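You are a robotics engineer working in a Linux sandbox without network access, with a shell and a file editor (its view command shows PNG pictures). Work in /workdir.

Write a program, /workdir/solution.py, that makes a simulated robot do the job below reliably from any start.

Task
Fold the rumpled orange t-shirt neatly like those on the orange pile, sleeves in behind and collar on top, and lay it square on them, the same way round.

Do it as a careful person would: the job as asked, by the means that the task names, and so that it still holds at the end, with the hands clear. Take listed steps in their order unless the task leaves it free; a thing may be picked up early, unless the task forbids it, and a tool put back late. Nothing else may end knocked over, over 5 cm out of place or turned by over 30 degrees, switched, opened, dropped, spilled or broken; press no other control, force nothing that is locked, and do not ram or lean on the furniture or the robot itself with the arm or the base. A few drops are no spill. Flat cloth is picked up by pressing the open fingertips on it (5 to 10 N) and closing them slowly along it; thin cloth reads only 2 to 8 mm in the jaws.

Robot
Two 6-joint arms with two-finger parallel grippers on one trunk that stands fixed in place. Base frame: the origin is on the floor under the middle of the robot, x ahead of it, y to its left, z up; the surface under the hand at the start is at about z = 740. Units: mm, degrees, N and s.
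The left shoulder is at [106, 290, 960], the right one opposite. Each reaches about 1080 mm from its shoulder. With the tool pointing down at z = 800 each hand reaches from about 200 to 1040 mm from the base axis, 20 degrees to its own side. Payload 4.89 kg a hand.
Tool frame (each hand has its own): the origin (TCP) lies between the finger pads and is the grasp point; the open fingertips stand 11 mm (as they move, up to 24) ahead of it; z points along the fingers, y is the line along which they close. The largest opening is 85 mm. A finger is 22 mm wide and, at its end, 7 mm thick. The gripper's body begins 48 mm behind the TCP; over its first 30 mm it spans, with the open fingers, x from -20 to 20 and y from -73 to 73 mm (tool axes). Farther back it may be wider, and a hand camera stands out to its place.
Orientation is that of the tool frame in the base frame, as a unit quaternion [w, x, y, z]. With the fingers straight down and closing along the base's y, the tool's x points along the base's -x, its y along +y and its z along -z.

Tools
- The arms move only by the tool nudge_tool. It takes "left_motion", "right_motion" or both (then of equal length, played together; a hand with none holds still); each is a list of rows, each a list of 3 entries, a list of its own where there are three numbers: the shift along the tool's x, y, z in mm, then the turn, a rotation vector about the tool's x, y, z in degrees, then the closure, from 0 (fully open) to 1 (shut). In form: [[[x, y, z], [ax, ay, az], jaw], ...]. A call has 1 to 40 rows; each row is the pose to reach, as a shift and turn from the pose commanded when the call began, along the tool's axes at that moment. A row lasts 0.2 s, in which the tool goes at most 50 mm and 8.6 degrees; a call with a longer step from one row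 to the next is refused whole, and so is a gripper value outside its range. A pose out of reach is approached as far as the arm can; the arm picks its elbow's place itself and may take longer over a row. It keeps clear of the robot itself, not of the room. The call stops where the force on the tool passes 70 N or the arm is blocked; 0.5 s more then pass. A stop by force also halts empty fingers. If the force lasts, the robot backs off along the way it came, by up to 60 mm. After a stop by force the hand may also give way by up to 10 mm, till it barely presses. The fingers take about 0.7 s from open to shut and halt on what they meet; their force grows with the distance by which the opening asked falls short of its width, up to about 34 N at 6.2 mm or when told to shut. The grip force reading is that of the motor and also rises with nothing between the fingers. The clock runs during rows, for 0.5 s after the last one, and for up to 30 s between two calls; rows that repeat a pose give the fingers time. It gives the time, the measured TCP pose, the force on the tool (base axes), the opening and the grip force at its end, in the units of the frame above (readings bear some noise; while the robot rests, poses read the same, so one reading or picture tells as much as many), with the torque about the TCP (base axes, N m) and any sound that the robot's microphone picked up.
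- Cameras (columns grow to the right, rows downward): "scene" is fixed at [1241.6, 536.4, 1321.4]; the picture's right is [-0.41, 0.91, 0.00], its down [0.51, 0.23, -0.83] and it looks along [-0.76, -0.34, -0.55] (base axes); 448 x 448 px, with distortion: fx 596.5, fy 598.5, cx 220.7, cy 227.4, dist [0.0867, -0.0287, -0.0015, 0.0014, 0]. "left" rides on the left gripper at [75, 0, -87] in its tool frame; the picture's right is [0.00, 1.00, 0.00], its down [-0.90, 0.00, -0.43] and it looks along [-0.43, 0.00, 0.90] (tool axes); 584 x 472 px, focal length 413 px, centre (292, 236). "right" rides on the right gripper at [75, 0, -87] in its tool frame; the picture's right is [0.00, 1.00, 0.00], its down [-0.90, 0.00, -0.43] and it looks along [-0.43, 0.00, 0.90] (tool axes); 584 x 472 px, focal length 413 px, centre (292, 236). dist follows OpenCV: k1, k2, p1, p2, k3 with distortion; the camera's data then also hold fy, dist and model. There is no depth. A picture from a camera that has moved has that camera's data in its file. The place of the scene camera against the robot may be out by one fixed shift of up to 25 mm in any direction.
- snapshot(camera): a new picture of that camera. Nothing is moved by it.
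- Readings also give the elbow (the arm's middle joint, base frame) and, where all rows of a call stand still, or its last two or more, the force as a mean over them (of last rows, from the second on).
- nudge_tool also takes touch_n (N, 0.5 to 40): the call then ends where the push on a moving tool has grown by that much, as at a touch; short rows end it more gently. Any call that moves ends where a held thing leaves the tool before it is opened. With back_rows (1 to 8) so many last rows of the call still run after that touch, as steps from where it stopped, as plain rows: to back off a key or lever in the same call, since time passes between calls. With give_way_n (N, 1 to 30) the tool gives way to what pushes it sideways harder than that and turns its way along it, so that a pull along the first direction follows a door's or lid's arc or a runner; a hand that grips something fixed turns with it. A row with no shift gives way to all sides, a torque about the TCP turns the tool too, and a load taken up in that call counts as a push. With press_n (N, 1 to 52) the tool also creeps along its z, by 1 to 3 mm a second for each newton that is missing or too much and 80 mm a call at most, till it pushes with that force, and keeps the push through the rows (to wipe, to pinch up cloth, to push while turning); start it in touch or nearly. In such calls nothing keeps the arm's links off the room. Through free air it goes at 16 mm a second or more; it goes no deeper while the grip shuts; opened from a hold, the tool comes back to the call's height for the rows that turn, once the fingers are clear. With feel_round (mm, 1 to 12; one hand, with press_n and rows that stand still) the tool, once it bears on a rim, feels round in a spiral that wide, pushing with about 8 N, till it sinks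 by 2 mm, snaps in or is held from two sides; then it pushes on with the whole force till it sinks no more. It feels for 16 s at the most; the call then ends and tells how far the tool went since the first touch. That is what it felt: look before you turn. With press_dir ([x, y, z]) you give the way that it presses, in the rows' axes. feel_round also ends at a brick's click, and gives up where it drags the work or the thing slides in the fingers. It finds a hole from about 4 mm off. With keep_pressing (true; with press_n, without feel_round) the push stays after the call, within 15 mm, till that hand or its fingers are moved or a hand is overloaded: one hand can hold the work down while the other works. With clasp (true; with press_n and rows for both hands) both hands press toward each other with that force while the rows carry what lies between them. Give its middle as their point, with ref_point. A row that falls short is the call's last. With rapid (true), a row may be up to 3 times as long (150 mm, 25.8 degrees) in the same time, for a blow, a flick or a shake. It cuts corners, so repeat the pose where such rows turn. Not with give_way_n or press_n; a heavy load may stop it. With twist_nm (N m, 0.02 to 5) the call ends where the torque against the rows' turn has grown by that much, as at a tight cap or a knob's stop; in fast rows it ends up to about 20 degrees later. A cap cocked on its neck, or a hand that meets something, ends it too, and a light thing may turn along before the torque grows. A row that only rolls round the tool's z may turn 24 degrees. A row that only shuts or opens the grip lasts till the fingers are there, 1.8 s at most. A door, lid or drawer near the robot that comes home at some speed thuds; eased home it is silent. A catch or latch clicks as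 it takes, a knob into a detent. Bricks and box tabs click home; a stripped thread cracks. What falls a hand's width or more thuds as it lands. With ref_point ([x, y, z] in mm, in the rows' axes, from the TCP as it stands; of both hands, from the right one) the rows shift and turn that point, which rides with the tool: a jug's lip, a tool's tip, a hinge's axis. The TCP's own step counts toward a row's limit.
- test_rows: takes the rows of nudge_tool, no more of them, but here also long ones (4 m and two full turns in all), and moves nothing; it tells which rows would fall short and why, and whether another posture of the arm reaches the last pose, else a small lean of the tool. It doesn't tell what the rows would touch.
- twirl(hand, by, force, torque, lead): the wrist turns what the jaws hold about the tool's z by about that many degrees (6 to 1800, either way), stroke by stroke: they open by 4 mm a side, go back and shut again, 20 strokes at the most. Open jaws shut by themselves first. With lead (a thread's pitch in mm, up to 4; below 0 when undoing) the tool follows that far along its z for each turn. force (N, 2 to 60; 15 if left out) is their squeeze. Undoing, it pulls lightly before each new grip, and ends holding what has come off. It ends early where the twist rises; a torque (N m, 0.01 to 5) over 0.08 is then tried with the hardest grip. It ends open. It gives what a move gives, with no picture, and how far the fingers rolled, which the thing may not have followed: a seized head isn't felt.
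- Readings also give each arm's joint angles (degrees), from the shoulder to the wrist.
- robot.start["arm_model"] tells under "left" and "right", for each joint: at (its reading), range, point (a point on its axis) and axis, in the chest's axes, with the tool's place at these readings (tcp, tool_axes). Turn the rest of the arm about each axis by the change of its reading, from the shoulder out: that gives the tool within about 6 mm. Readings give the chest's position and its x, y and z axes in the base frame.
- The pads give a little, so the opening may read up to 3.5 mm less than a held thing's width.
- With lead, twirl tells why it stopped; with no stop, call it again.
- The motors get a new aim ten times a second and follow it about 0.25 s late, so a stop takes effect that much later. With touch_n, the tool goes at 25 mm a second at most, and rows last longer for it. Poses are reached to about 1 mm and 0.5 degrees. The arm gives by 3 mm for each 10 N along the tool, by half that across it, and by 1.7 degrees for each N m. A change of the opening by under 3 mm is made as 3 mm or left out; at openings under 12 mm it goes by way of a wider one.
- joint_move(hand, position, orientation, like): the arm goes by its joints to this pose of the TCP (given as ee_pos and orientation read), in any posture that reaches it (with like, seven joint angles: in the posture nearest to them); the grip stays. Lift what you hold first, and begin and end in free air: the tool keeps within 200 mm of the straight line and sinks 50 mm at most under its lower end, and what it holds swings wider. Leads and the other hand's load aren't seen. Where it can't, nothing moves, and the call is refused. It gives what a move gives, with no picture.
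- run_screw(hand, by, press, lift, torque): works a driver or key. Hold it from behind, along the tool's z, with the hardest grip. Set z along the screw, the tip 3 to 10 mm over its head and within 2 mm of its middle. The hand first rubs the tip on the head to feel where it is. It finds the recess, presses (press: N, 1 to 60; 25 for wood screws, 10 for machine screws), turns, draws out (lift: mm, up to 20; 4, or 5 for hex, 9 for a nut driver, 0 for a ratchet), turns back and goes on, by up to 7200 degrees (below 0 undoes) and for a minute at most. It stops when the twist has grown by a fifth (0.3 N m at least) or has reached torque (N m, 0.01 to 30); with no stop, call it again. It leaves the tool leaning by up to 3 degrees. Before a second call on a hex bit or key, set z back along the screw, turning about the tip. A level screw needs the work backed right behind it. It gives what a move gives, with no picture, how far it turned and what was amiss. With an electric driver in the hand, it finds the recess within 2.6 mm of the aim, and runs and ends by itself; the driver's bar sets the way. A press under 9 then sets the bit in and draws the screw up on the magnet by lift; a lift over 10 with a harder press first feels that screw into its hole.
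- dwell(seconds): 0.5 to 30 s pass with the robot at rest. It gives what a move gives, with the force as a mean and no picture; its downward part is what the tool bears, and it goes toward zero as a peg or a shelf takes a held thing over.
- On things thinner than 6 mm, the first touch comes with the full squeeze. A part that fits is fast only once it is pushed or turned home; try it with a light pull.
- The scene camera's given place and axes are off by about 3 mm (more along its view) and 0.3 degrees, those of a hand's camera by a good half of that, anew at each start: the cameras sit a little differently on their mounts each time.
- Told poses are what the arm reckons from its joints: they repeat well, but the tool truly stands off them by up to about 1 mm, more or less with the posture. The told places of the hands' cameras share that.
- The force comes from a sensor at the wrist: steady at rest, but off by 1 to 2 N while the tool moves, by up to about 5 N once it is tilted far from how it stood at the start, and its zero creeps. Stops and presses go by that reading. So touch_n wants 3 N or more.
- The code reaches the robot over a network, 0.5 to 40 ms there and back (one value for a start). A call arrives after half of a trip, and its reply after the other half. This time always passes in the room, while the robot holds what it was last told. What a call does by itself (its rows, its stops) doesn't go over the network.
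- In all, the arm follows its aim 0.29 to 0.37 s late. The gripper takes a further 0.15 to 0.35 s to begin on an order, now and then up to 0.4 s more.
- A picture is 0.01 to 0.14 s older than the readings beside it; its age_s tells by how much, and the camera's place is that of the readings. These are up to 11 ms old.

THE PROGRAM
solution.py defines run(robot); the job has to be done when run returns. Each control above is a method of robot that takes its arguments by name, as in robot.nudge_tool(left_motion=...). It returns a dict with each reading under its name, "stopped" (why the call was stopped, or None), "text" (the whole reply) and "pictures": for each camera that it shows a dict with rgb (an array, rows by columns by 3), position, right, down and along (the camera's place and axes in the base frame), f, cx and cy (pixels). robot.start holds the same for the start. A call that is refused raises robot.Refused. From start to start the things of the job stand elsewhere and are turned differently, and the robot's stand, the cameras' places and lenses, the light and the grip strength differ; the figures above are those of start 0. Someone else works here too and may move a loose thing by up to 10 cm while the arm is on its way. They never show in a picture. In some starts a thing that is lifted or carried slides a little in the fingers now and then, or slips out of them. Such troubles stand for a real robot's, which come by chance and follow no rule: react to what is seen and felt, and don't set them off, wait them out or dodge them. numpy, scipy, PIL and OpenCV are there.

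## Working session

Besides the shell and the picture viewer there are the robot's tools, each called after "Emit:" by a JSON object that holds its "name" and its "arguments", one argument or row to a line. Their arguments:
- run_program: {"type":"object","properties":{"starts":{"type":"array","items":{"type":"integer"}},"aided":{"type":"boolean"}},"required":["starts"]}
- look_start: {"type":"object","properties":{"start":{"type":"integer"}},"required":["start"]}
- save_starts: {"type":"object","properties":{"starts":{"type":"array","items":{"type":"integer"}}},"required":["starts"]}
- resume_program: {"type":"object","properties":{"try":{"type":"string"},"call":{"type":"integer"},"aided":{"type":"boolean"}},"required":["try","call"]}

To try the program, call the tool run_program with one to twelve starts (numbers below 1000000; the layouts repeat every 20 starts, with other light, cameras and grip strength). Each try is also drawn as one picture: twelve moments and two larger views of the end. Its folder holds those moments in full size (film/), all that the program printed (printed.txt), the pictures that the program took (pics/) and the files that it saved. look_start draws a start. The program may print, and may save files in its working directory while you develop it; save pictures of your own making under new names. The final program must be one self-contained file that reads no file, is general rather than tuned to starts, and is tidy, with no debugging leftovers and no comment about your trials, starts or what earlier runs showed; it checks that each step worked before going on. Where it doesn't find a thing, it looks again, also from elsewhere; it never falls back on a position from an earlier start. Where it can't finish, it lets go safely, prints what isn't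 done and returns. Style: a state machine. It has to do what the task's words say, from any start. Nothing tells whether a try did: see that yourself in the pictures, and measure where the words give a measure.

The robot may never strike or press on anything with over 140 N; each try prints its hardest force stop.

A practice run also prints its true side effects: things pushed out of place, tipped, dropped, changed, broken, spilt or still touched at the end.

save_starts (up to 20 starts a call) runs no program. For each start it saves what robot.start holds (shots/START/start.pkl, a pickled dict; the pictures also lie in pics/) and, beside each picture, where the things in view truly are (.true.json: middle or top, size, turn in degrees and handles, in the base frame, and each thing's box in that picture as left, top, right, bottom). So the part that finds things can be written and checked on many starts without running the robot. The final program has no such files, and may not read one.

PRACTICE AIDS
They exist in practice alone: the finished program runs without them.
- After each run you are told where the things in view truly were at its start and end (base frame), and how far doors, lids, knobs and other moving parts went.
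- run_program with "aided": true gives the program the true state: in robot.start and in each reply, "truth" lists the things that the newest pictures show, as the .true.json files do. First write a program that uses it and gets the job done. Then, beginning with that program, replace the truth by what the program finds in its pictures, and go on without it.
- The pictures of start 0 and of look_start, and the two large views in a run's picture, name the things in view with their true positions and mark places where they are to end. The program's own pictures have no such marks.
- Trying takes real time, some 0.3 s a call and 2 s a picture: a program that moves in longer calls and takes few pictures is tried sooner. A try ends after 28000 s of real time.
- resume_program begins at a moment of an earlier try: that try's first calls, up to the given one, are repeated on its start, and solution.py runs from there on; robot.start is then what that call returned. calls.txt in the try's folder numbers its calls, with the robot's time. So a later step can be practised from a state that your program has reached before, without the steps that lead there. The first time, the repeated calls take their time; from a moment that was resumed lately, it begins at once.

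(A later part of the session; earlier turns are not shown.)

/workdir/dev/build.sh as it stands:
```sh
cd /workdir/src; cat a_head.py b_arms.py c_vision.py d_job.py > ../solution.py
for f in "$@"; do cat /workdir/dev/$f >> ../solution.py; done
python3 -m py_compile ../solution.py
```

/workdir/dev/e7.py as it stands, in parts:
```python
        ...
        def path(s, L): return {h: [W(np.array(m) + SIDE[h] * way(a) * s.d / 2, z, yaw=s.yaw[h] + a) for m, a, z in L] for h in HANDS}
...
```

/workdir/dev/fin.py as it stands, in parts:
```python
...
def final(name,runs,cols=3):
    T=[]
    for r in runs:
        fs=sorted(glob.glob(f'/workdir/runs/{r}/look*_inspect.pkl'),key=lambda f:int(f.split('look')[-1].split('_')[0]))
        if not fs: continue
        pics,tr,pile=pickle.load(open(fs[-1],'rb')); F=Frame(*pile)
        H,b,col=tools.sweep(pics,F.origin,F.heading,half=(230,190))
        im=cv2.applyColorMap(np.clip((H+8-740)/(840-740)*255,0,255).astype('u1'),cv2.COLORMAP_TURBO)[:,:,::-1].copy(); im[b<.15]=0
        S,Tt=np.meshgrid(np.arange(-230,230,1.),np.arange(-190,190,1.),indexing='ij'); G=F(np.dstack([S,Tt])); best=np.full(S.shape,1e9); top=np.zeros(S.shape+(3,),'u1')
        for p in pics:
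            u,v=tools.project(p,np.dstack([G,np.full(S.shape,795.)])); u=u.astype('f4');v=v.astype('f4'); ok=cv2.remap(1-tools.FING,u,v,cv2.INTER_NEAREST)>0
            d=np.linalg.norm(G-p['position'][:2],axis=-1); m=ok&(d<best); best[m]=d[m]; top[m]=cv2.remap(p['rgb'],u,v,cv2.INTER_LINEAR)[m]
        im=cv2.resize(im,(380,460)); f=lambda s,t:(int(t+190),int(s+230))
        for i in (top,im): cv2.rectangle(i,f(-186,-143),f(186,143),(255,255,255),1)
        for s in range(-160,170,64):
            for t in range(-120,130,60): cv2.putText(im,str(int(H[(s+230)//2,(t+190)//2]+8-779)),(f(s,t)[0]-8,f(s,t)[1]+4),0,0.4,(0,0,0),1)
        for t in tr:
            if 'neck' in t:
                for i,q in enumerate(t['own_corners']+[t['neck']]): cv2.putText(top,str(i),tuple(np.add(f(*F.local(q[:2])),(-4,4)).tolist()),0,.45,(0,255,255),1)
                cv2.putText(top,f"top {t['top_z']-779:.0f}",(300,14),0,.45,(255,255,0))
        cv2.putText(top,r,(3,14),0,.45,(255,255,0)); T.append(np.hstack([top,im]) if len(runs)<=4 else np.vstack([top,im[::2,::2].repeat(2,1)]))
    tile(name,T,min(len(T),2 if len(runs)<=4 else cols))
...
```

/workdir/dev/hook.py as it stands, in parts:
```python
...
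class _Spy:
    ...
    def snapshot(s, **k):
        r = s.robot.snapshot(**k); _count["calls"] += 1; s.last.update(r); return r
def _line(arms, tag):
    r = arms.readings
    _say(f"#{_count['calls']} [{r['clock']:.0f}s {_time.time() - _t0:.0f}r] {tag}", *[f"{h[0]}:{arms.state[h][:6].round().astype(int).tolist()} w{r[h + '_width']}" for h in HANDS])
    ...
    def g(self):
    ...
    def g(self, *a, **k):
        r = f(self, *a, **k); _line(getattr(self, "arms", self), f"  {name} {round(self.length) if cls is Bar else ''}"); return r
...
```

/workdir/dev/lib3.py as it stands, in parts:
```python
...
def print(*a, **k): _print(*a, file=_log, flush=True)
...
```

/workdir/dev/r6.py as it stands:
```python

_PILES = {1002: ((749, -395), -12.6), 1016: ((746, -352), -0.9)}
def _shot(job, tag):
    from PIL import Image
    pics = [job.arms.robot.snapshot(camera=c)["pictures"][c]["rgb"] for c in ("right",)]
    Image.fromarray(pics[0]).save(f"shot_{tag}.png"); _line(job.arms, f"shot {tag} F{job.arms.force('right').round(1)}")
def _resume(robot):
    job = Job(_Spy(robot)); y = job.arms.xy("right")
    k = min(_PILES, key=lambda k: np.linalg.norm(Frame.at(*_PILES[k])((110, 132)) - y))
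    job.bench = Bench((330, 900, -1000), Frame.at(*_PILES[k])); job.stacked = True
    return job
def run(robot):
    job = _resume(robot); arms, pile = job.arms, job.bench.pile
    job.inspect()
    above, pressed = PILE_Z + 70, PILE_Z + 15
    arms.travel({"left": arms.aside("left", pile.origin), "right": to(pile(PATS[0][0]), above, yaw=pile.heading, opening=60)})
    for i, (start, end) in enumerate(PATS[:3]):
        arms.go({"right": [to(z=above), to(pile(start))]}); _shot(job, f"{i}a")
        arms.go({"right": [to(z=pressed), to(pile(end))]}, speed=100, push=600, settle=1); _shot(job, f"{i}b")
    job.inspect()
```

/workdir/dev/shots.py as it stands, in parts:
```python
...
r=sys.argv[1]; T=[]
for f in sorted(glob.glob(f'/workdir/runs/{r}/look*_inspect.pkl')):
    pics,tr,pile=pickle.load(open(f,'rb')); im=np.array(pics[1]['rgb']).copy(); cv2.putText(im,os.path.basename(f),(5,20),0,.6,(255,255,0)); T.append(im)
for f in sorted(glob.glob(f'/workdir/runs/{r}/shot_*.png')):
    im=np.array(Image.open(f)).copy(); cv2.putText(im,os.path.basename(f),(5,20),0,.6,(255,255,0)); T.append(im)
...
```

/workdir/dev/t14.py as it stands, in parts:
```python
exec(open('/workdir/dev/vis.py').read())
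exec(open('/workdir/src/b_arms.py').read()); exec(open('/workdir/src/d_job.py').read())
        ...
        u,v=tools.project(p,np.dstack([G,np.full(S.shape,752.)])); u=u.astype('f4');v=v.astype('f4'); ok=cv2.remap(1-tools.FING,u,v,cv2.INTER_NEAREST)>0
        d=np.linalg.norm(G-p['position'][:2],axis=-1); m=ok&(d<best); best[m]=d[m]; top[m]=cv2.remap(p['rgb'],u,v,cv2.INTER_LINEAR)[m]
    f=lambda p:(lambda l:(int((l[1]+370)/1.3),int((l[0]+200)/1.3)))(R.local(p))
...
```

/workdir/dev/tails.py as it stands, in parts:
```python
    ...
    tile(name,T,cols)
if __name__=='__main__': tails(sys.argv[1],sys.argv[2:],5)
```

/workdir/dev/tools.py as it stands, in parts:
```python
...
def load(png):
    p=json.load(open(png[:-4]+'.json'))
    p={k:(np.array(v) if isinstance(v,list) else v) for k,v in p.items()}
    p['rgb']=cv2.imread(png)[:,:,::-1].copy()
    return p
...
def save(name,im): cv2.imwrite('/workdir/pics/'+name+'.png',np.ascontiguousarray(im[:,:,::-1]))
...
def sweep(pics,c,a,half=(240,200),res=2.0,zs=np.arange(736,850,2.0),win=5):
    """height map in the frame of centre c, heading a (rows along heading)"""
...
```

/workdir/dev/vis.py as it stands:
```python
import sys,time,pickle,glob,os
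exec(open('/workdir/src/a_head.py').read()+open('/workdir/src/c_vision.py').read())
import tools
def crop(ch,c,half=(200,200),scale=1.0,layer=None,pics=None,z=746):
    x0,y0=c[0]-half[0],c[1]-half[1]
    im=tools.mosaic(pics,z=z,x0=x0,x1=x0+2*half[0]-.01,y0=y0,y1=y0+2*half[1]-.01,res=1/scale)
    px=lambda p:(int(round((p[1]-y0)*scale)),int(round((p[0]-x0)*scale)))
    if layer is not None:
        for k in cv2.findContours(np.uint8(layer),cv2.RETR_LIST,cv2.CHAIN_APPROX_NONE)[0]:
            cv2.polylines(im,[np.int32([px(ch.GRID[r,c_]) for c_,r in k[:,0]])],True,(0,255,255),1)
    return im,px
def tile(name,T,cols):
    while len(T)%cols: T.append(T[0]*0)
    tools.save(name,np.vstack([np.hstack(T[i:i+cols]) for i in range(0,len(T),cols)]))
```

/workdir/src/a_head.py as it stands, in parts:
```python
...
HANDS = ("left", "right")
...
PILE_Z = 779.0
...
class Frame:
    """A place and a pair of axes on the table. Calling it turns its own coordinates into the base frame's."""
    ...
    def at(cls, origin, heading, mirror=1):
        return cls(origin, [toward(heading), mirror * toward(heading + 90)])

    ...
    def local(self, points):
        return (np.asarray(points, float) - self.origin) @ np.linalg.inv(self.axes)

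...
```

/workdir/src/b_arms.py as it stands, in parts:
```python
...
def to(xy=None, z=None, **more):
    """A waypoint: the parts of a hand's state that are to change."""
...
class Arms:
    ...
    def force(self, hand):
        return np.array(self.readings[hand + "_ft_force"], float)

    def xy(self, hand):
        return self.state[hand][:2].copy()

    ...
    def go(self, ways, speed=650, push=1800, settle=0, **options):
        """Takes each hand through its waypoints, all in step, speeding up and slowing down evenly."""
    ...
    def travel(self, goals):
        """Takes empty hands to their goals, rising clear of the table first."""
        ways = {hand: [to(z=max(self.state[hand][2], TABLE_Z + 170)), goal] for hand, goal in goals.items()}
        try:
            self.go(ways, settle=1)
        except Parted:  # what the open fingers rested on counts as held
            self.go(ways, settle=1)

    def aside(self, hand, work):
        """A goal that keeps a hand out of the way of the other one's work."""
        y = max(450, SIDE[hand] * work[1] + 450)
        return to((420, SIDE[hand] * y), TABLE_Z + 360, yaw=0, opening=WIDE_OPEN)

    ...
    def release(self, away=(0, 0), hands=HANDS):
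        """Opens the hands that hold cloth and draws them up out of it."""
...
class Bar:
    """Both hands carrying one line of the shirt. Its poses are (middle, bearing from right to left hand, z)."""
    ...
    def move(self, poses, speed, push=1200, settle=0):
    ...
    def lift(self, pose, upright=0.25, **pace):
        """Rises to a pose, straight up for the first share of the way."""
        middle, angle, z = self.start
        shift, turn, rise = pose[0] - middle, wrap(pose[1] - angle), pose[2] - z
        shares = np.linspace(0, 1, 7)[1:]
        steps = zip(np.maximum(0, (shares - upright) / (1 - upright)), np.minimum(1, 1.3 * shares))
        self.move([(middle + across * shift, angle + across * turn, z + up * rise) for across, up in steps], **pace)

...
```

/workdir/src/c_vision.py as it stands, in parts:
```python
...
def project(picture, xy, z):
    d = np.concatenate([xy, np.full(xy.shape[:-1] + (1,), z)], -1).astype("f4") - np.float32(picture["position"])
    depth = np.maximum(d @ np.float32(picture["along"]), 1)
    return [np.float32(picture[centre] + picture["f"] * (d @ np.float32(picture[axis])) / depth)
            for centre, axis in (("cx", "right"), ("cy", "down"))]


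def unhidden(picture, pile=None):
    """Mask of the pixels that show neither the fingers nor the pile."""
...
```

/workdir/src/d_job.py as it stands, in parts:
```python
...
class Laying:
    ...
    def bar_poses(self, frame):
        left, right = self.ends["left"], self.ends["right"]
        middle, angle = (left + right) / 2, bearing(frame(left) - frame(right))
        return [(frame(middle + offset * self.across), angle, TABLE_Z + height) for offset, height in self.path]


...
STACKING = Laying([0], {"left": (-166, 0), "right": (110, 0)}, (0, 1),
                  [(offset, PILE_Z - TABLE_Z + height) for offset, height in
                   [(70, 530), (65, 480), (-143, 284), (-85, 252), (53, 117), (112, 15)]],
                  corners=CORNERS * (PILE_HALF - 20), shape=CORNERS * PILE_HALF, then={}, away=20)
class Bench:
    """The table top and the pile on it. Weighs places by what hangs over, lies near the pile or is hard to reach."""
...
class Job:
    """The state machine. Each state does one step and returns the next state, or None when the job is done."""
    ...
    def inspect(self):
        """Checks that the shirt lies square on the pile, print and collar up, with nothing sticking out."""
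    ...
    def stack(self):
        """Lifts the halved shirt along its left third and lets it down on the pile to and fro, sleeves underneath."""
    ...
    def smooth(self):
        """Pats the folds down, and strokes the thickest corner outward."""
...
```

View /workdir/pics/t.png

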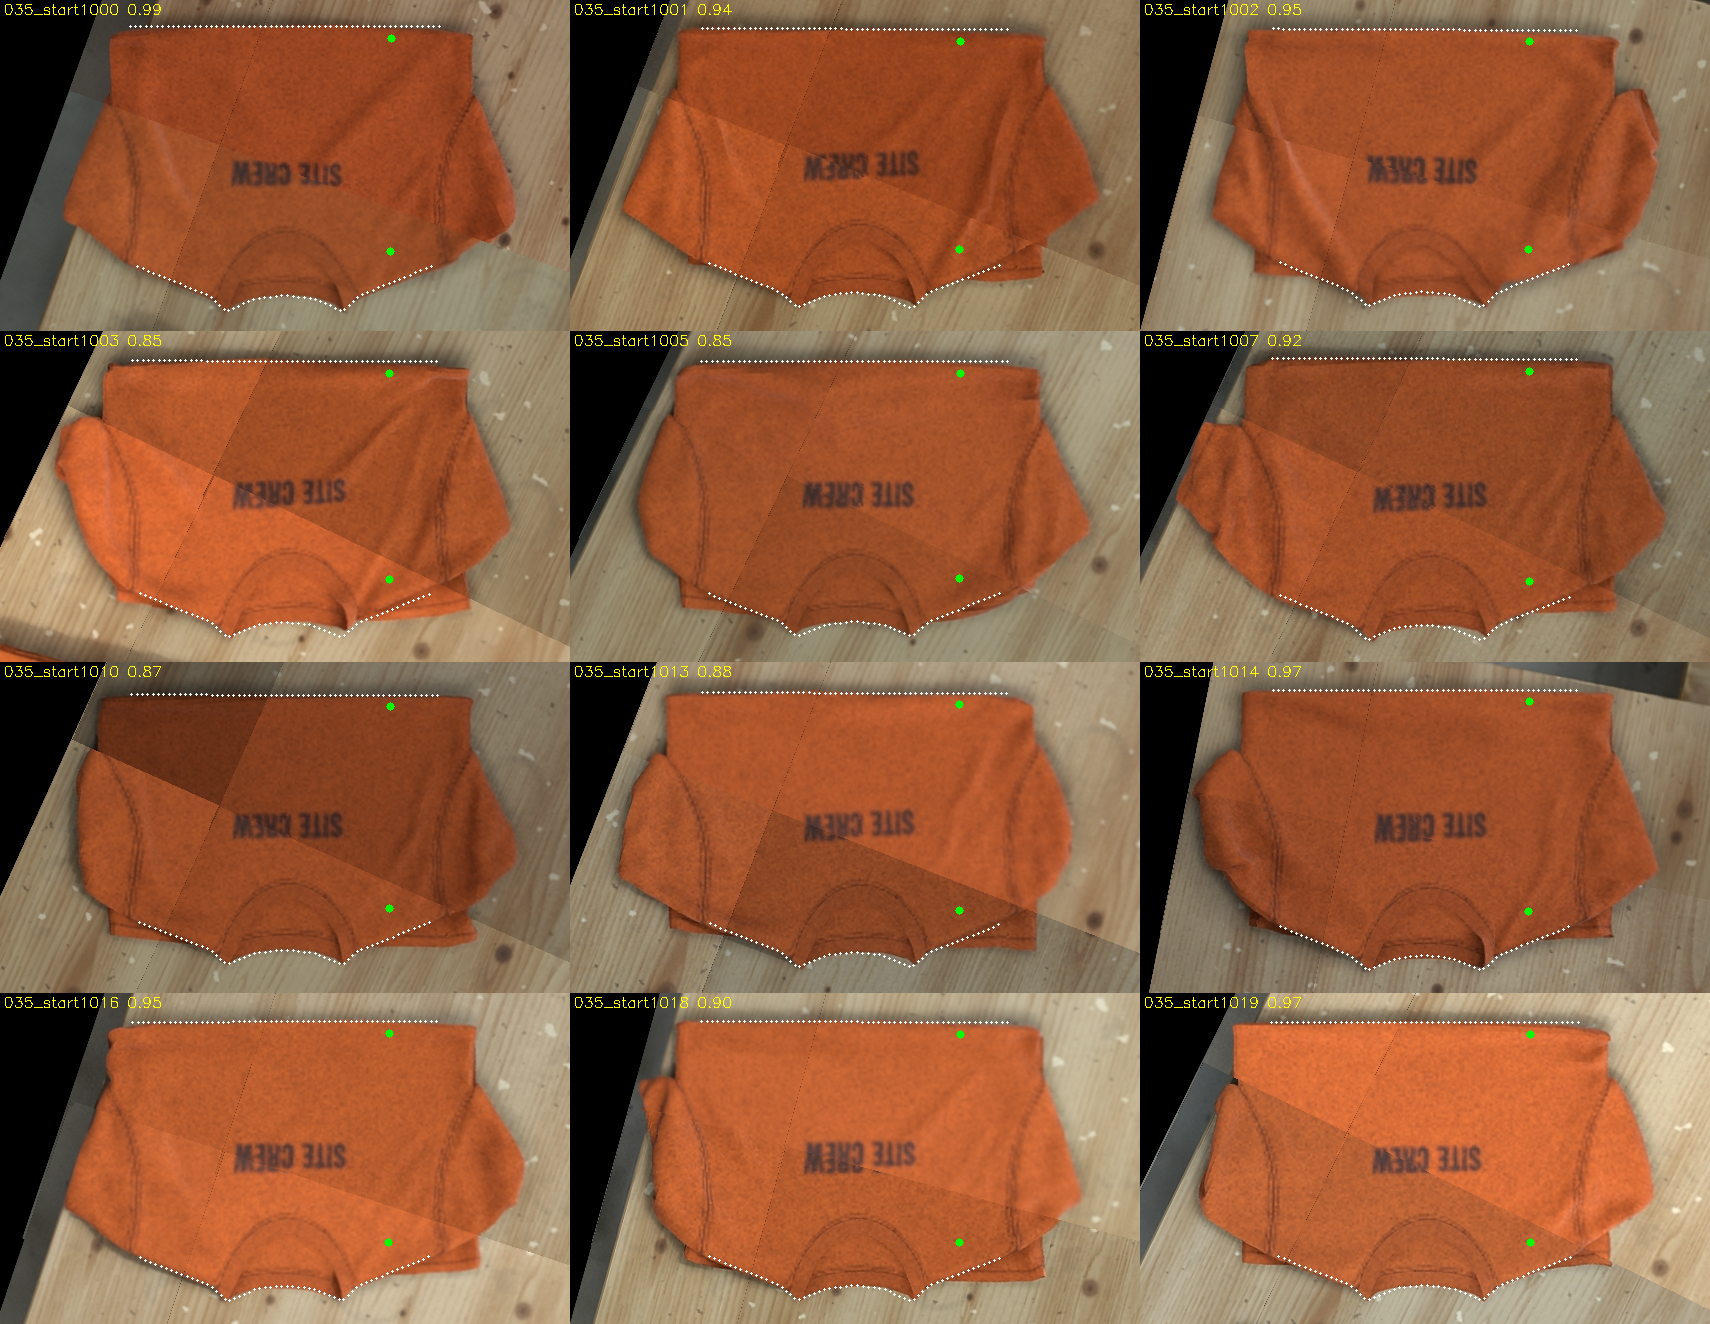

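```bash
cd /workdir/dev; cat > r7.py <<'EOF'

_PILES = {1002: ((749, -395), -12.6, (758, -20)), 1016: ((746, -352), -0.9, (780, 62))}
def _shot(job, tag):
    from PIL import Image
    pics = [job.arms.robot.snapshot(camera=c)["pictures"][c]["rgb"] for c in ("left", "right", "scene")]
    Image.fromarray(np.hstack([cv2.resize(p, (584, 472)) for p in pics])).save(f"shot_{tag}.png"); _line(job.arms, f"shot {tag} F{job.arms.force('left').round(1)}{job.arms.force('right').round(1)}")
def _resume(robot):
    job = Job(_Spy(robot)); y = job.arms.xy("right")
    k = min(_PILES, key=lambda k: np.linalg.norm(_PILES[k][2] - y))
    job.bench = Bench((330, 900, -1000), Frame.at(*_PILES[k][:2])); job.arms.holding = set(HANDS)
    for h in HANDS: job.arms.state[h][6] = 0
    return job
EOF
cat > r8.py <<'EOF'
def run(robot):
    job = _resume(robot); arms, goal = job.arms, job.bench.pile
    hang, *down = STACKING.bar_poses(goal)
    bar = Bar(arms, stretch=5)
    bar.lift(hang, upright=0.4, speed=350, push=700, settle=3); _shot(job, "0")
    bar.move(down[:2], speed=220); _shot(job, "1")
    bar.move(down[2:4], speed=220); _shot(job, "2")
    bar.move(down[4:], speed=220); _shot(job, "3")
    arms.release(away=STACKING.away * goal.axes[1])
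    job.inspect()
EOF
bash build.sh hook.py r7.py r8.py
```

```text
(no output)
```

Emit:
{"name": "resume_program", "arguments": {
  "try": "035_start1002",
  "call": 97,
  "aided": true
}}

```text
start 1002: the program ran to its end; ended at 192 s after 25 calls; force stops 0; side effects: crew pile was pushed out of place; picture: runs/037_start1002/film.png
truly, at the start (base frame, mm): orange t-shirt middle [692.0, -400.0, 781.0], its own corners (two of the hem, then the upper outer ends) [[550.0, -415.0, 742.0], [685.0, -383.0, 741.0], [645.0, -505.0, 743.0], [597.0, -355.0, 741.0]], the middle of its top edge [824.0, -351.0, 749.0], 13% lying open
truly, at the end (base frame, mm): orange t-shirt middle [737.0, -386.0, 793.0], its own corners (two of the hem, then the upper outer ends) [[886.0, -385.0, 781.0], [865.0, -488.0, 781.0], [779.0, -351.0, 780.0], [801.0, -412.0, 784.0]], the middle of its top edge [910.0, -429.0, 781.0], 28% lying open; folded orange t-shirt middle [748.0, -392.0, 769.0], turned -103.0 degrees; folded orange t-shirt middle [761.0, -399.0, 749.0], turned -105.0 degrees
```

Emit:
{"name": "resume_program", "arguments": {
  "try": "035_start1016",
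  "call": 97,
  "aided": true
}}

```text
start 1016: the program ran to its end; ended at 185 s after 25 calls; force stops 0; side effects: crew pile was pushed out of place; picture: runs/038_start1016/film.png
truly, at the start (base frame, mm): orange t-shirt middle [751.0, 0.0, 781.0], its own corners (two of the hem, then the upper outer ends) [[610.0, 17.0, 742.0], [748.0, 18.0, 741.0], [682.0, -92.0, 743.0], [668.0, 64.0, 741.0]], the middle of its top edge [891.0, 18.0, 749.0], 13% lying open; folded orange t-shirt middle [794.0, -483.0, 769.0], turned -91.0 degrees; folded orange t-shirt middle [812.0, -492.0, 749.0], turned -93.0 degrees
truly, at the end (base frame, mm): orange t-shirt middle [731.0, -353.0, 792.0], its own corners (two of the hem, then the upper outer ends) [[887.0, -309.0, 781.0], [868.0, -399.0, 781.0], [764.0, -314.0, 780.0], [788.0, -391.0, 788.0]], the middle of its top edge [910.0, -356.0, 781.0], 28% lying open; folded orange t-shirt middle [746.0, -349.0, 769.0], turned -91.0 degrees; folded orange t-shirt middle [763.0, -359.0, 749.0], turned -94.0 degrees
```

```bash
cd /workdir; cut -c1-220 runs/037_start1002/log.txt runs/038_start1016/log.txt; cat > dev/shots2.py <<'EOF'
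exec(open('/workdir/dev/vis.py').read())
from PIL import Image
C=[]
for r in sys.argv[1:]:
    T=[]
    for f in sorted(glob.glob(f'/workdir/runs/{r}/shot_*.png')):
        im=np.array(Image.open(f)).copy(); cv2.putText(im,r+os.path.basename(f),(5,20),0,.7,(255,255,0)); T.append(im)
    for f in sorted(glob.glob(f'/workdir/runs/{r}/look*_inspect.pkl')):
        pics,tr,pile=pickle.load(open(f,'rb')); T.append(np.hstack([p['rgb'] for p in pics[:3]]))
    C.append(cv2.resize(np.vstack(T),None,fx=.58,fy=.58,interpolation=cv2.INTER_AREA))
tools.save('s',np.hstack(C))
EOF
cd dev; python3 shots2.py 037_start1002 038_start1016
```

```text
#1 [172s 955r]   lift 272 l:[604, -291, 1309, -13, 0, 0] w4.8 r:[870, -350, 1309, -13, 0, 0] w6.4
#4 [172s 963r] shot 0 F[ 3.2 -0.7 -0.8][-2.8  1.3 -1.4] l:[604, -291, 1309, -13, 0, 0] w4.8 r:[870, -350, 1309, -13, 0, 0] w6.4
#8 [176s 1008r] shot 1 F[ 1.2 -0.7  0. ][-0.7  1.1 -1.4] l:[558, -499, 1063, -13, 0, -20] w4.8 r:[823, -558, 1063, -13, 0, 20] w6.4
#12 [179s 1045r] shot 2 F[ 0.9 -0.5  0.1][-0.9 -0.1 -0.8] l:[601, -308, 896, -13, 0, 0] w4.4 r:[866, -367, 896, -13, 0, 0] w6.0
#16 [181s 1075r] shot 3 F[ 2.  -1.3  1.5][-0.4 -1.1  2.1] l:[613, -250, 794, -13, 0, 0] w4.4 r:[879, -309, 794, -13, 0, 0] w6.4
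#17 [184s 1105r]   release  l:[618, -230, 864, -13, 0, 0] w40.5 r:[883, -290, 864, -13, 0, 0] w40.5
     print 1792.0 [ 7. -6.]
#25 [192s 1118r] inspect -> put_pile_back l:[420, 450, 1100, 0, 0, 0] w83.3 r:[834, -291, 1120, 0, 0, 0] w83.3
   pile [ 749. -395.] -12.6 [([748.0, -392.0], -13.0), ([761.0, -399.0], -15.0)]
   truth [-14, 6] [[132, 40], [133, -65], [20, 49], [54, -5]] [165, 2] [[-171, 126], [-154, -140], [142, -144], [142, 136]] 0.28 838.0
#1 [162s 817r]   lift 278 l:[580, -279, 1309, -1, 0, 0] w6.0 r:[858, -284, 1309, -1, 0, 0] w6.0
#4 [162s 824r] shot 0 F[ 2.2 -0.5  0.3][-1.4 -0.2 -0.8] l:[580, -279, 1309, -1, 0, 0] w6.0 r:[858, -284, 1309, -1, 0, 0] w6.0
#8 [168s 880r] shot 1 F[ 2.7 -0.5 -0.2][-1.7 -0.9 -1.8] l:[577, -492, 1063, -1, 0, -20] w4.8 r:[855, -497, 1063, -1, 0, 20] w6.0
#12 [171s 923r] shot 2 F[1.7 0.1 0.1][-1.6 -1.1 -0.1] l:[580, -296, 896, -1, 0, -10] w4.8 r:[858, -301, 896, -1, 0, 10] w6.0
#16 [174s 959r] shot 3 F[ 1.1 -0.7  1.5][-1.5 -1.3  1.5] l:[581, -237, 794, -1, 0, 0] w4.8 r:[859, -242, 794, -1, 0, 0] w6.0
#17 [177s 987r]   release  l:[581, -217, 864, -1, 0, 0] w40.0 r:[859, -222, 864, -1, 0, 0] w40.0
     print 1832.0 [-0.  5.]
#25 [185s 1000r] inspect -> put_pile_back l:[420, 450, 1100, 0, 0, 0] w83.2 r:[808, -233, 1140, 0, 0, 0] w83.2
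   pile [ 746. -352.] -0.9 [([746.0, -349.0], -1.0), ([763.0, -359.0], -4.0)]
   truth [-15, -1] [[140, 45], [123, -45], [17, 38], [43, -38]] [164, -1] [[150, 140], [-166, 131], [-169, -124], [144, -137]] 0.28 836.0
```

View /workdir/pics/s.png

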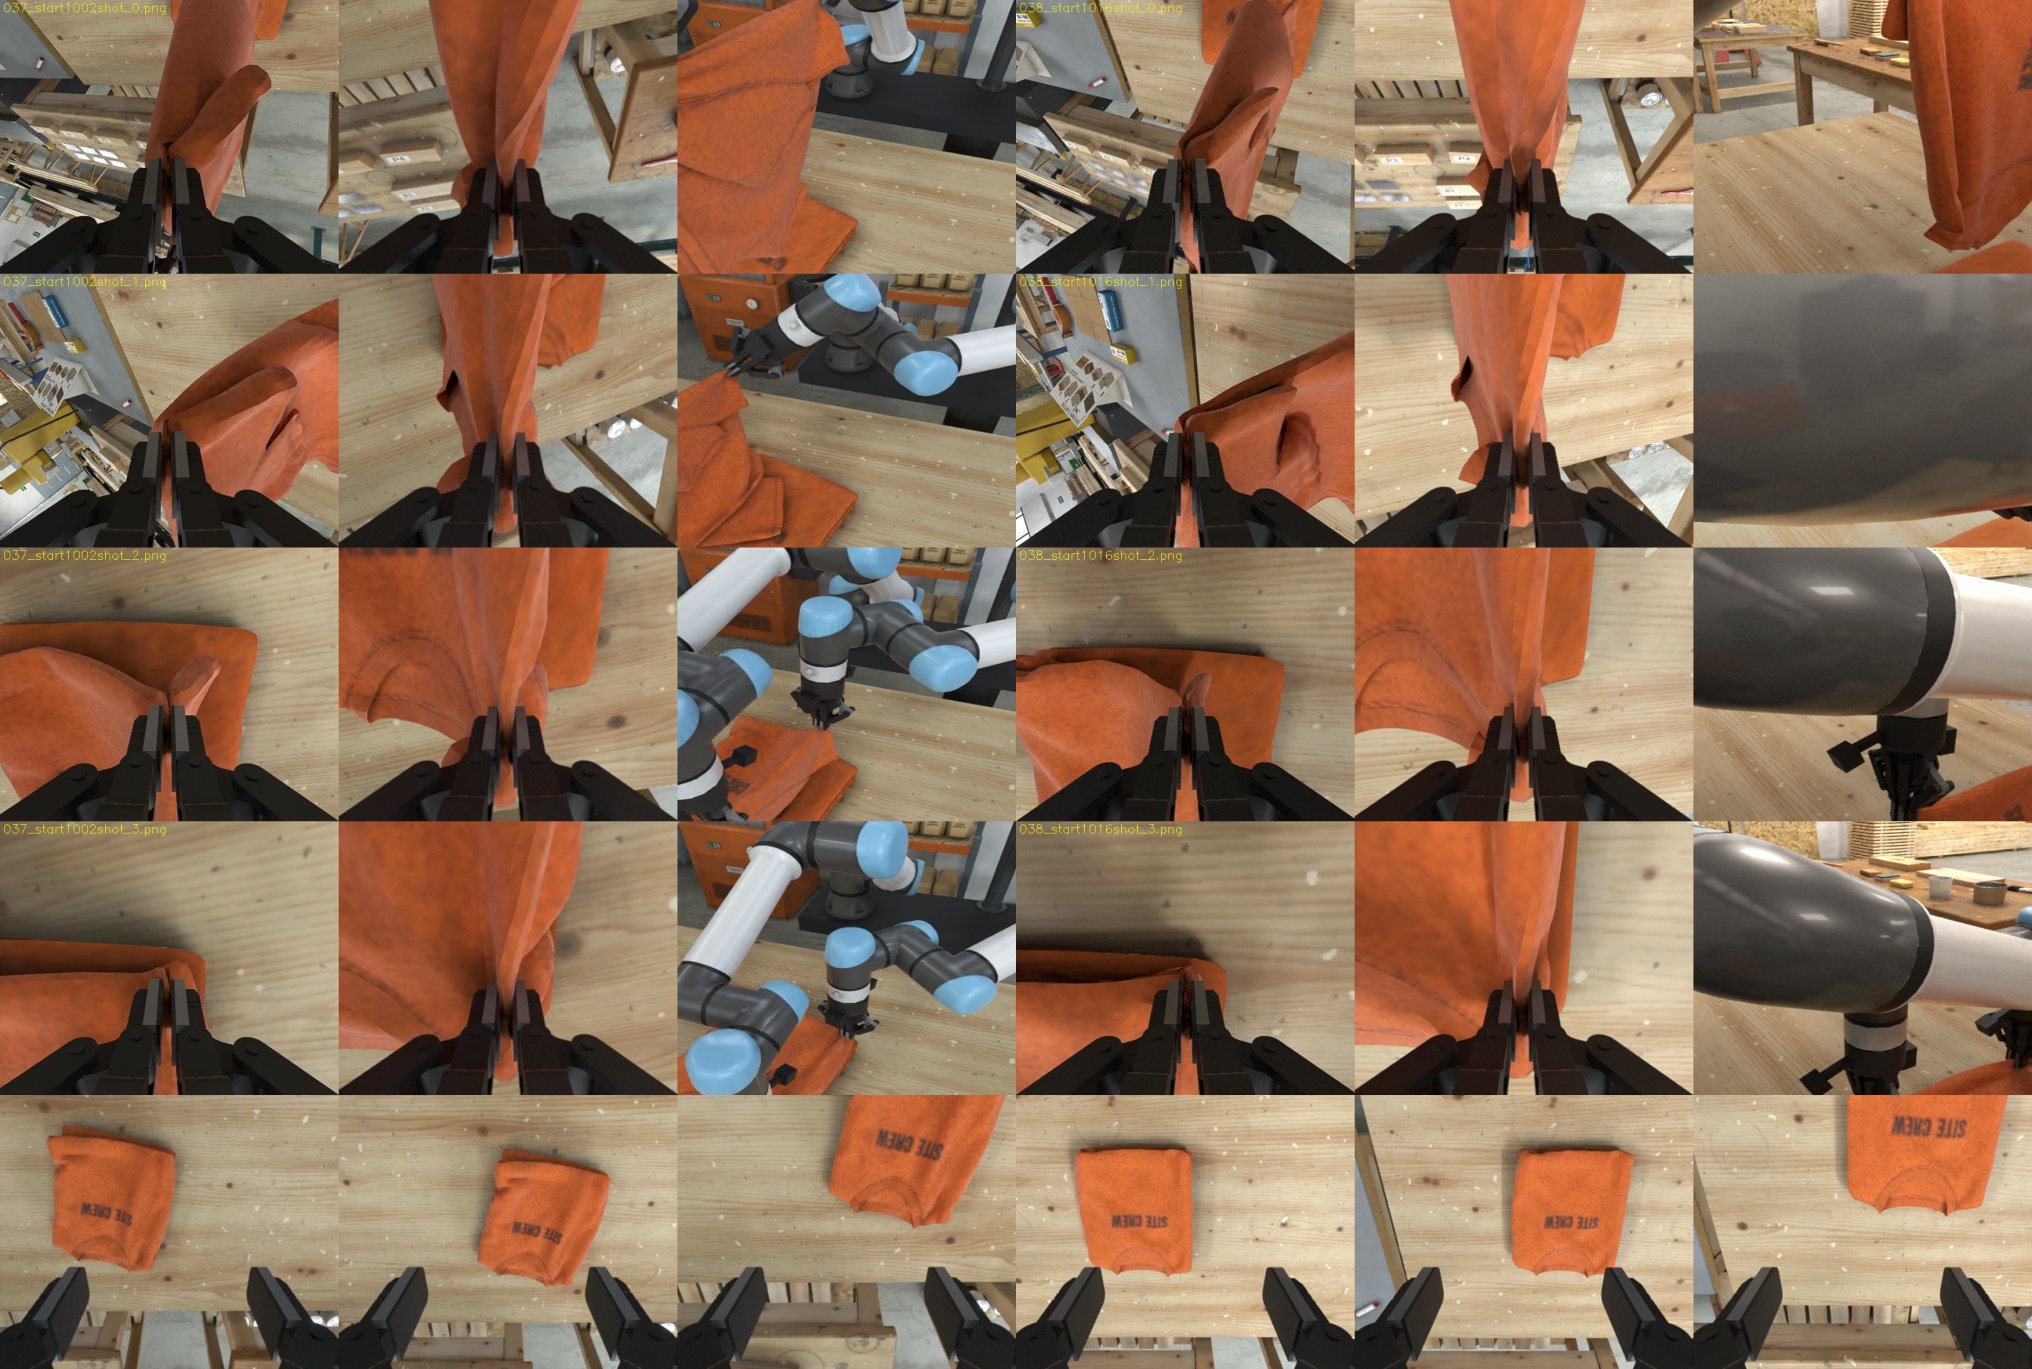

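```bash
cd /workdir/dev; sed -n '/def sweep/,/^def /p' tools.py; python3 - <<'EOF'
s=open('r6.py').read()
s=s[:s.index('def run(robot)')]
open('r6.py','w').write(s)
EOF
cat > r9.py <<'EOF'
def run(robot):
    job = _resume(robot); arms, pile = job.arms, job.bench.pile
    above = PILE_Z + 80
    arms.travel({"left": arms.aside("left", pile.origin), "right": to(pile(STROKES[0][0]), above, yaw=pile.heading, opening=60)})
    for i, (start, end, z, opening) in enumerate(STROKES):
        arms.go({"right": [to(z=above), to(pile(start), opening=opening)]})
        arms.go({"right": [to(z=PILE_Z + z), to(pile(end))]}, speed=100, push=600, settle=1); _shot(job, f"{i}b")
    job.inspect()
EOF
echo 'STROKES = [((-85, -85), (-165, -90), 15, 60)]' > p.py; bash build.sh hook.py r6.py r9.py p.py
```

```text
def sweep(pics,c,a,half=(240,200),res=2.0,zs=np.arange(736,850,2.0),win=5):
    """height map in the frame of centre c, heading a (rows along heading)"""
    A=np.array([np.cos(np.radians(a)),np.sin(np.radians(a))]); B=np.array([-A[1],A[0]])
    S,T=np.meshgrid(np.arange(-half[0],half[0],res),np.arange(-half[1],half[1],res),indexing='ij')
    XY=np.array(c)+S[...,None]*A+T[...,None]*B
    G=[np.log(cv2.GaussianBlur(p['rgb'].astype('f4').mean(2),(0,0),0.8)+5) for p in pics]
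    best=np.full(S.shape,-9.);H=np.zeros(S.shape); col=np.zeros(S.shape+(3,),'u1')
    bl=lambda x,s=win:cv2.GaussianBlur(x,(0,0),s)
    for z in zs:
        I=[];ok=[]
        for p,g in zip(pics,G):
            u,v=project(p,np.dstack([XY,np.full(S.shape,z)])); u=u.astype('f4');v=v.astype('f4')
            i=cv2.remap(g,u,v,cv2.INTER_LINEAR,borderMode=cv2.BORDER_REPLICATE); i=i-bl(i,3); I.append(i/np.sqrt(bl(i*i,2)+1e-5)); ok.append(cv2.remap(1-FING,u,v,cv2.INTER_NEAREST)>0)
            if p is pics[0]: c0=cv2.remap(p['rgb'],u,v,cv2.INTER_LINEAR)
        num=0;den=1e-6
        for i in range(len(I)):
            for j in range(i):
                w=(ok[i]&ok[j]).astype('f4'); num=num+bl(I[i]*I[j]*w); den=den+bl(w)
        s=num/np.maximum(den,.5); m=s>best; best[m]=s[m];H[m]=z;col[m]=c0[m]
    return H,best,col
def heights(name,items,z0=740,z1=840):
```

Emit:
{"name": "resume_program", "arguments": {
  "try": "035_start1002",
  "call": 101,
  "aided": true
}}

```text
start 1002: the program ran to its end; ended at 197 s after 12 calls; force stops 0; side effects: crew pile was pushed out of place; picture: runs/039_start1002/film.png
truly, at the start (base frame, mm): orange t-shirt middle [692.0, -400.0, 781.0], its own corners (two of the hem, then the upper outer ends) [[550.0, -415.0, 742.0], [685.0, -383.0, 741.0], [645.0, -505.0, 743.0], [597.0, -355.0, 741.0]], the middle of its top edge [824.0, -351.0, 749.0], 13% lying open
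truly, at the end (base frame, mm): orange t-shirt middle [734.0, -385.0, 792.0], its own corners (two of the hem, then the upper outer ends) [[884.0, -389.0, 781.0], [867.0, -480.0, 781.0], [778.0, -341.0, 780.0], [797.0, -422.0, 784.0]], the middle of its top edge [911.0, -432.0, 781.0], 28% lying open; folded orange t-shirt middle [748.0, -392.0, 769.0], turned -103.0 degrees; folded orange t-shirt middle [761.0, -399.0, 749.0], turned -105.0 degrees
```

```bash
cd /workdir/dev; cut -c1-200 ../runs/039_start1002/log.txt; python3 fin.py f 039_start1002 035_start1002 037_start1002 038_start1016
```

```text
#4 [189s 64r] shot 0b F[ 0.7 -0.1  0.3] l:[420, 450, 1100, 0, 0, 0] w83.3 r:[568, -447, 794, -13, 0, 0] w59.6
     print 1732.0 [-5. -8.]
#12 [197s 98r] inspect -> put_pile_back l:[420, 450, 1100, 0, 0, 0] w83.3 r:[834, -291, 1120, 0, 0, 0] w83.5
   pile [ 749. -395.] -12.6 [([748.0, -392.0], -13.0), ([761.0, -399.0], -15.0)]
   truth [-17, 6] [[130, 35], [134, -57], [17, 59], [53, -16]] [166, -1] [[-169, 132], [-172, -136], [128, -140], [142, 132]] 0.28 825.0
```

View /workdir/pics/f.png

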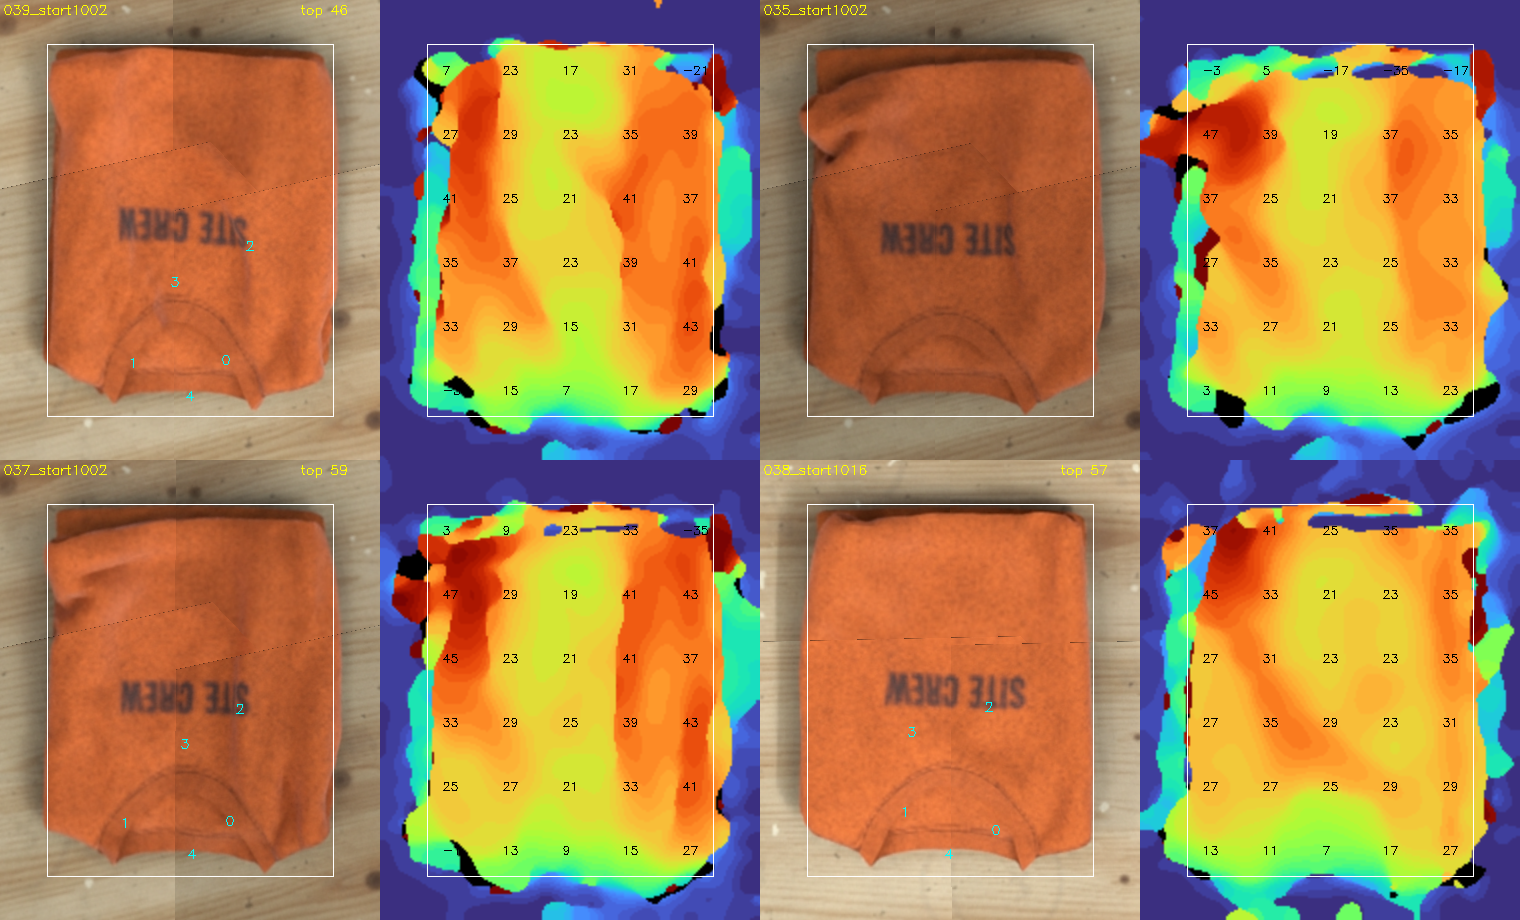

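```bash
cd /workdir/dev; cat > r10.py <<'EOF'
def run(robot):
    job = _resume(robot); arms, goal = job.arms, job.bench.pile
    hang, *down = STACKING.bar_poses(goal)
    bar = Bar(arms, stretch=5)
    bar.lift(hang, upright=0.4, speed=350, push=700, settle=3)
    for a, b in CUTS: bar.move(down[a:b], speed=220)
    arms.release(away=STACKING.away * goal.axes[1])
    job.inspect(); job.smooth(); job.inspect()
EOF
cat > p.py <<'EOF'
CUTS = [(0, 2), (2, 4), (4, 5)]
PATS = [((-85, -85), (-165, -90)), ((-30, -75), (-30, -78)), ((-132, 85), (-132, 88)), ((-10, 85), (-10, 88)), ((92, 88), (100, 100))]
EOF
bash build.sh hook.py r7.py r10.py p.py
cat > fin2.py <<'EOF'
# every inspect of the given runs: picture and height map
exec(open('/workdir/dev/vis.py').read())
T=[]
for r in sys.argv[1:]:
    for f in sorted(glob.glob(f'/workdir/runs/{r}/look*_inspect.pkl'),key=lambda f:int(f.split('look')[-1].split('_')[0])):
        pics,tr,pile=pickle.load(open(f,'rb')); F=Frame(*pile)
        H,b,col=tools.sweep(pics,F.origin,F.heading,half=(230,190))
        im=cv2.applyColorMap(np.clip((H+8-740)/(840-740)*255,0,255).astype('u1'),cv2.COLORMAP_TURBO)[:,:,::-1].copy(); im[b<.15]=0
        S,Tt=np.meshgrid(np.arange(-230,230,1.),np.arange(-190,190,1.),indexing='ij'); G=F(np.dstack([S,Tt])); best=np.full(S.shape,1e9); top=np.zeros(S.shape+(3,),'u1')
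        for p in pics:
            u,v=tools.project(p,np.dstack([G,np.full(S.shape,795.)])); u=u.astype('f4');v=v.astype('f4'); ok=cv2.remap(1-tools.FING,u,v,cv2.INTER_NEAREST)>0
            d=np.linalg.norm(G-p['position'][:2],axis=-1); m=ok&(d<best); best[m]=d[m]; top[m]=cv2.remap(p['rgb'],u,v,cv2.INTER_LINEAR)[m]
        im=cv2.resize(im,(380,460)); g=lambda s,t:(int(t+190),int(s+230))
        for i in (top,im): cv2.rectangle(i,g(-186,-143),g(186,143),(255,255,255),1)
        for s in range(-160,170,64):
            for t in range(-120,130,60): cv2.putText(im,str(int(H[(s+230)//2,(t+190)//2]+8-779)),(g(s,t)[0]-8,g(s,t)[1]+4),0,0.4,(0,0,0),1)
        for t in tr:
            if 'neck' in t:
                for q in t['corners']: cv2.circle(top,g(*F.local(q[:2])),3,(0,255,255),1)
                cv2.putText(top,f"top {t['top_z']-779:.0f}",(300,14),0,.45,(255,255,0))
        cv2.putText(top,r+' '+os.path.basename(f)[:6],(3,14),0,.45,(255,255,0)); T.append(np.vstack([top,im]))
tile('f',T,min(len(T),6))
EOF
```

```text
(no output)
```

Emit:
{"name": "resume_program", "arguments": {
  "try": "035_start1016",
  "call": 97,
  "aided": true
}}

```text
start 1016: the program ran to its end; ended at 210 s after 32 calls; force stops 0; side effects: crew pile was pushed out of place; picture: runs/040_start1016/film.png
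truly, at the start (base frame, mm): orange t-shirt middle [751.0, 0.0, 781.0], its own corners (two of the hem, then the upper outer ends) [[610.0, 17.0, 742.0], [748.0, 18.0, 741.0], [682.0, -92.0, 743.0], [668.0, 64.0, 741.0]], the middle of its top edge [891.0, 18.0, 749.0], 13% lying open; folded orange t-shirt middle [794.0, -483.0, 769.0], turned -91.0 degrees; folded orange t-shirt middle [812.0, -492.0, 749.0], turned -93.0 degrees
truly, at the end (base frame, mm): orange t-shirt middle [709.0, -360.0, 790.0], its own corners (two of the hem, then the upper outer ends) [[877.0, -321.0, 781.0], [834.0, -432.0, 781.0], [760.0, -324.0, 780.0], [769.0, -394.0, 791.0]], the middle of its top edge [882.0, -399.0, 785.0], 28% lying open; folded orange t-shirt middle [746.0, -349.0, 769.0], turned -91.0 degrees; folded orange t-shirt middle [763.0, -359.0, 749.0], turned -94.0 degrees
inspect: the shirt does not lie square on the pile
```

```bash
cd /workdir/dev; cut -c1-200 ../runs/040_start1016/log.txt; python3 fin2.py 040_start1016
```

```text
#1 [162s 50r]   lift 278 l:[580, -279, 1309, -1, 0, 0] w6.0 r:[858, -284, 1309, -1, 0, 0] w6.0
#5 [173s 141r]   release  l:[581, -217, 864, -1, 0, 0] w40.0 r:[859, -222, 864, -1, 0, 0] w40.0
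     print 1892.0 [-0.  2.]
#13 [180s 154r] inspect -> put_pile_back l:[420, 450, 1100, 0, 0, 0] w83.2 r:[808, -233, 1140, 0, 0, 0] w83.5
   pile [ 746. -352.] -0.9 [([746.0, -349.0], -1.0)]
   truth [-14, 0] [[139, 50], [122, -48], [18, 34], [40, -32]] [166, -2] [[149, 136], [-176, 121], [-169, -124], [141, -149]] 0.28 834.0
#24 [203s 257r] smooth -> inspect l:[420, 450, 1100, 0, 0, 0] w83.2 r:[848, -254, 794, -1, 0, 0] w59.5
     print 1908.0 [-44. -15.]
#32 [210s 279r] inspect -> fetch l:[420, 450, 1100, 0, 0, 0] w83.2 r:[808, -233, 1140, 0, 0, 0] w83.5
   pile [ 746. -352.] -0.9 [([746.0, -349.0], -1.0), ([763.0, -359.0], -4.0)]
   truth [-37, -9] [[130, 33], [89, -79], [14, 28], [24, -42]] [137, -45] [[-166, 140], [-218, -110], [76, -174], [147, 96]] 0.28 819.0
```

View /workdir/pics/f.png

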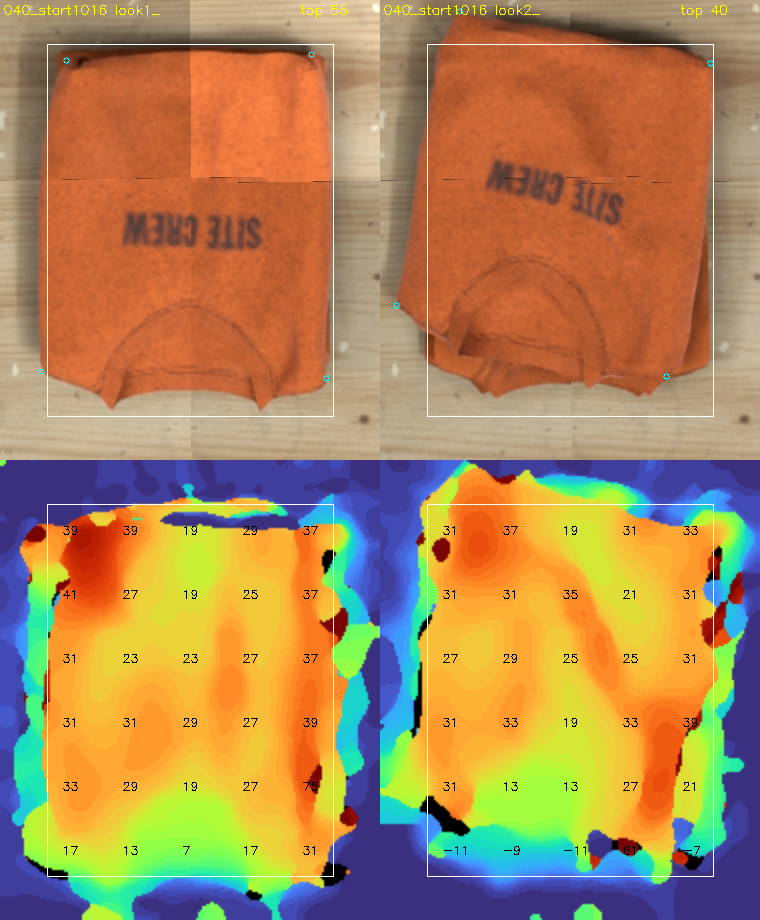

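```bash
cd /workdir/dev; cat > t15.py <<'EOF'
exec(open('/workdir/dev/vis.py').read())
def blur(image, sigma): return cv2.GaussianBlur(image, (0, 0), sigma)
def relief(pictures, xy):
    levels = np.arange(PILE_Z - 18, PILE_Z + 66, 2.0)
    views = [(p, np.log(blur(np.float32(p["rgb"]).mean(2), 0.8) + 5), unhidden(p)) for p in pictures]
    scores = []
    for z in levels:
        grains = []
        for picture, grey, mask in views:
            u, v = project(picture, xy, z)
            grain = cv2.remap(grey, u, v, cv2.INTER_LINEAR, borderMode=cv2.BORDER_REPLICATE)
            grain -= blur(grain, 2)
            grains.append(cv2.remap(mask, u, v, cv2.INTER_NEAREST) * grain / np.sqrt(blur(grain ** 2, 1.5) + 1e-6))
        scores.append(blur(np.sum(grains, 0) ** 2 - np.sum(np.square(grains), 0), 4))
    return levels[np.argmax(scores, 0)] - PILE_Z, np.max(scores, 0)
if __name__=='__main__':
  T=[]
  for f in sorted(sum([glob.glob(f'/workdir/runs/{r}/look*_inspect.pkl') for r in sys.argv[1:]],[])):
    pics,tr,pile=pickle.load(open(f,'rb')); F=Frame(*pile)
    L=np.stack(np.mgrid[-210:-40:2.,-170:170:2.],-1); t0=time.time()
    H,b=relief(pics,F(L))
    im=cv2.applyColorMap(np.clip((H+18)/84*255,0,255).astype('u1'),cv2.COLORMAP_TURBO)[:,:,::-1].copy()
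    u,v=project(pics[1],F(L),795.); top=cv2.remap(pics[1]['rgb'],u,v,cv2.INTER_LINEAR)
    g=lambda s,t:(int((t+170)/2),int((s+210)/2))
    for i in (top,im): cv2.rectangle(i,g(-186,-143),g(186,143),(255,255,255),1)
    band=(np.abs(L[0,:,1]+85)<=25); rows=(L[:,0,0]>=-176)&(L[:,0,0]<=-100)
    bare=(H[rows][:,band]<7).mean(1).sum()*2
    c=[F.local(np.array(t['corners'])[:,:2]) for t in tr if 'neck' in t]
    c=c[0][c[0].sum(1).argmin()].round().astype(int) if c else ''
    cv2.putText(top,f.split('/')[-2].replace('_start',' ')+' '+os.path.basename(f)[4:6],(3,10),0,.35,(255,255,0)); cv2.putText(top,f'{bare:.0f} {c}',(3,80),0,.4,(255,255,0)); T.append(np.vstack([top,im]))
  print(time.time()-t0); tile('t',T,9)
EOF
python3 t15.py '03[2-9]*' '040*'
```

```text
0.11299014091491699
```

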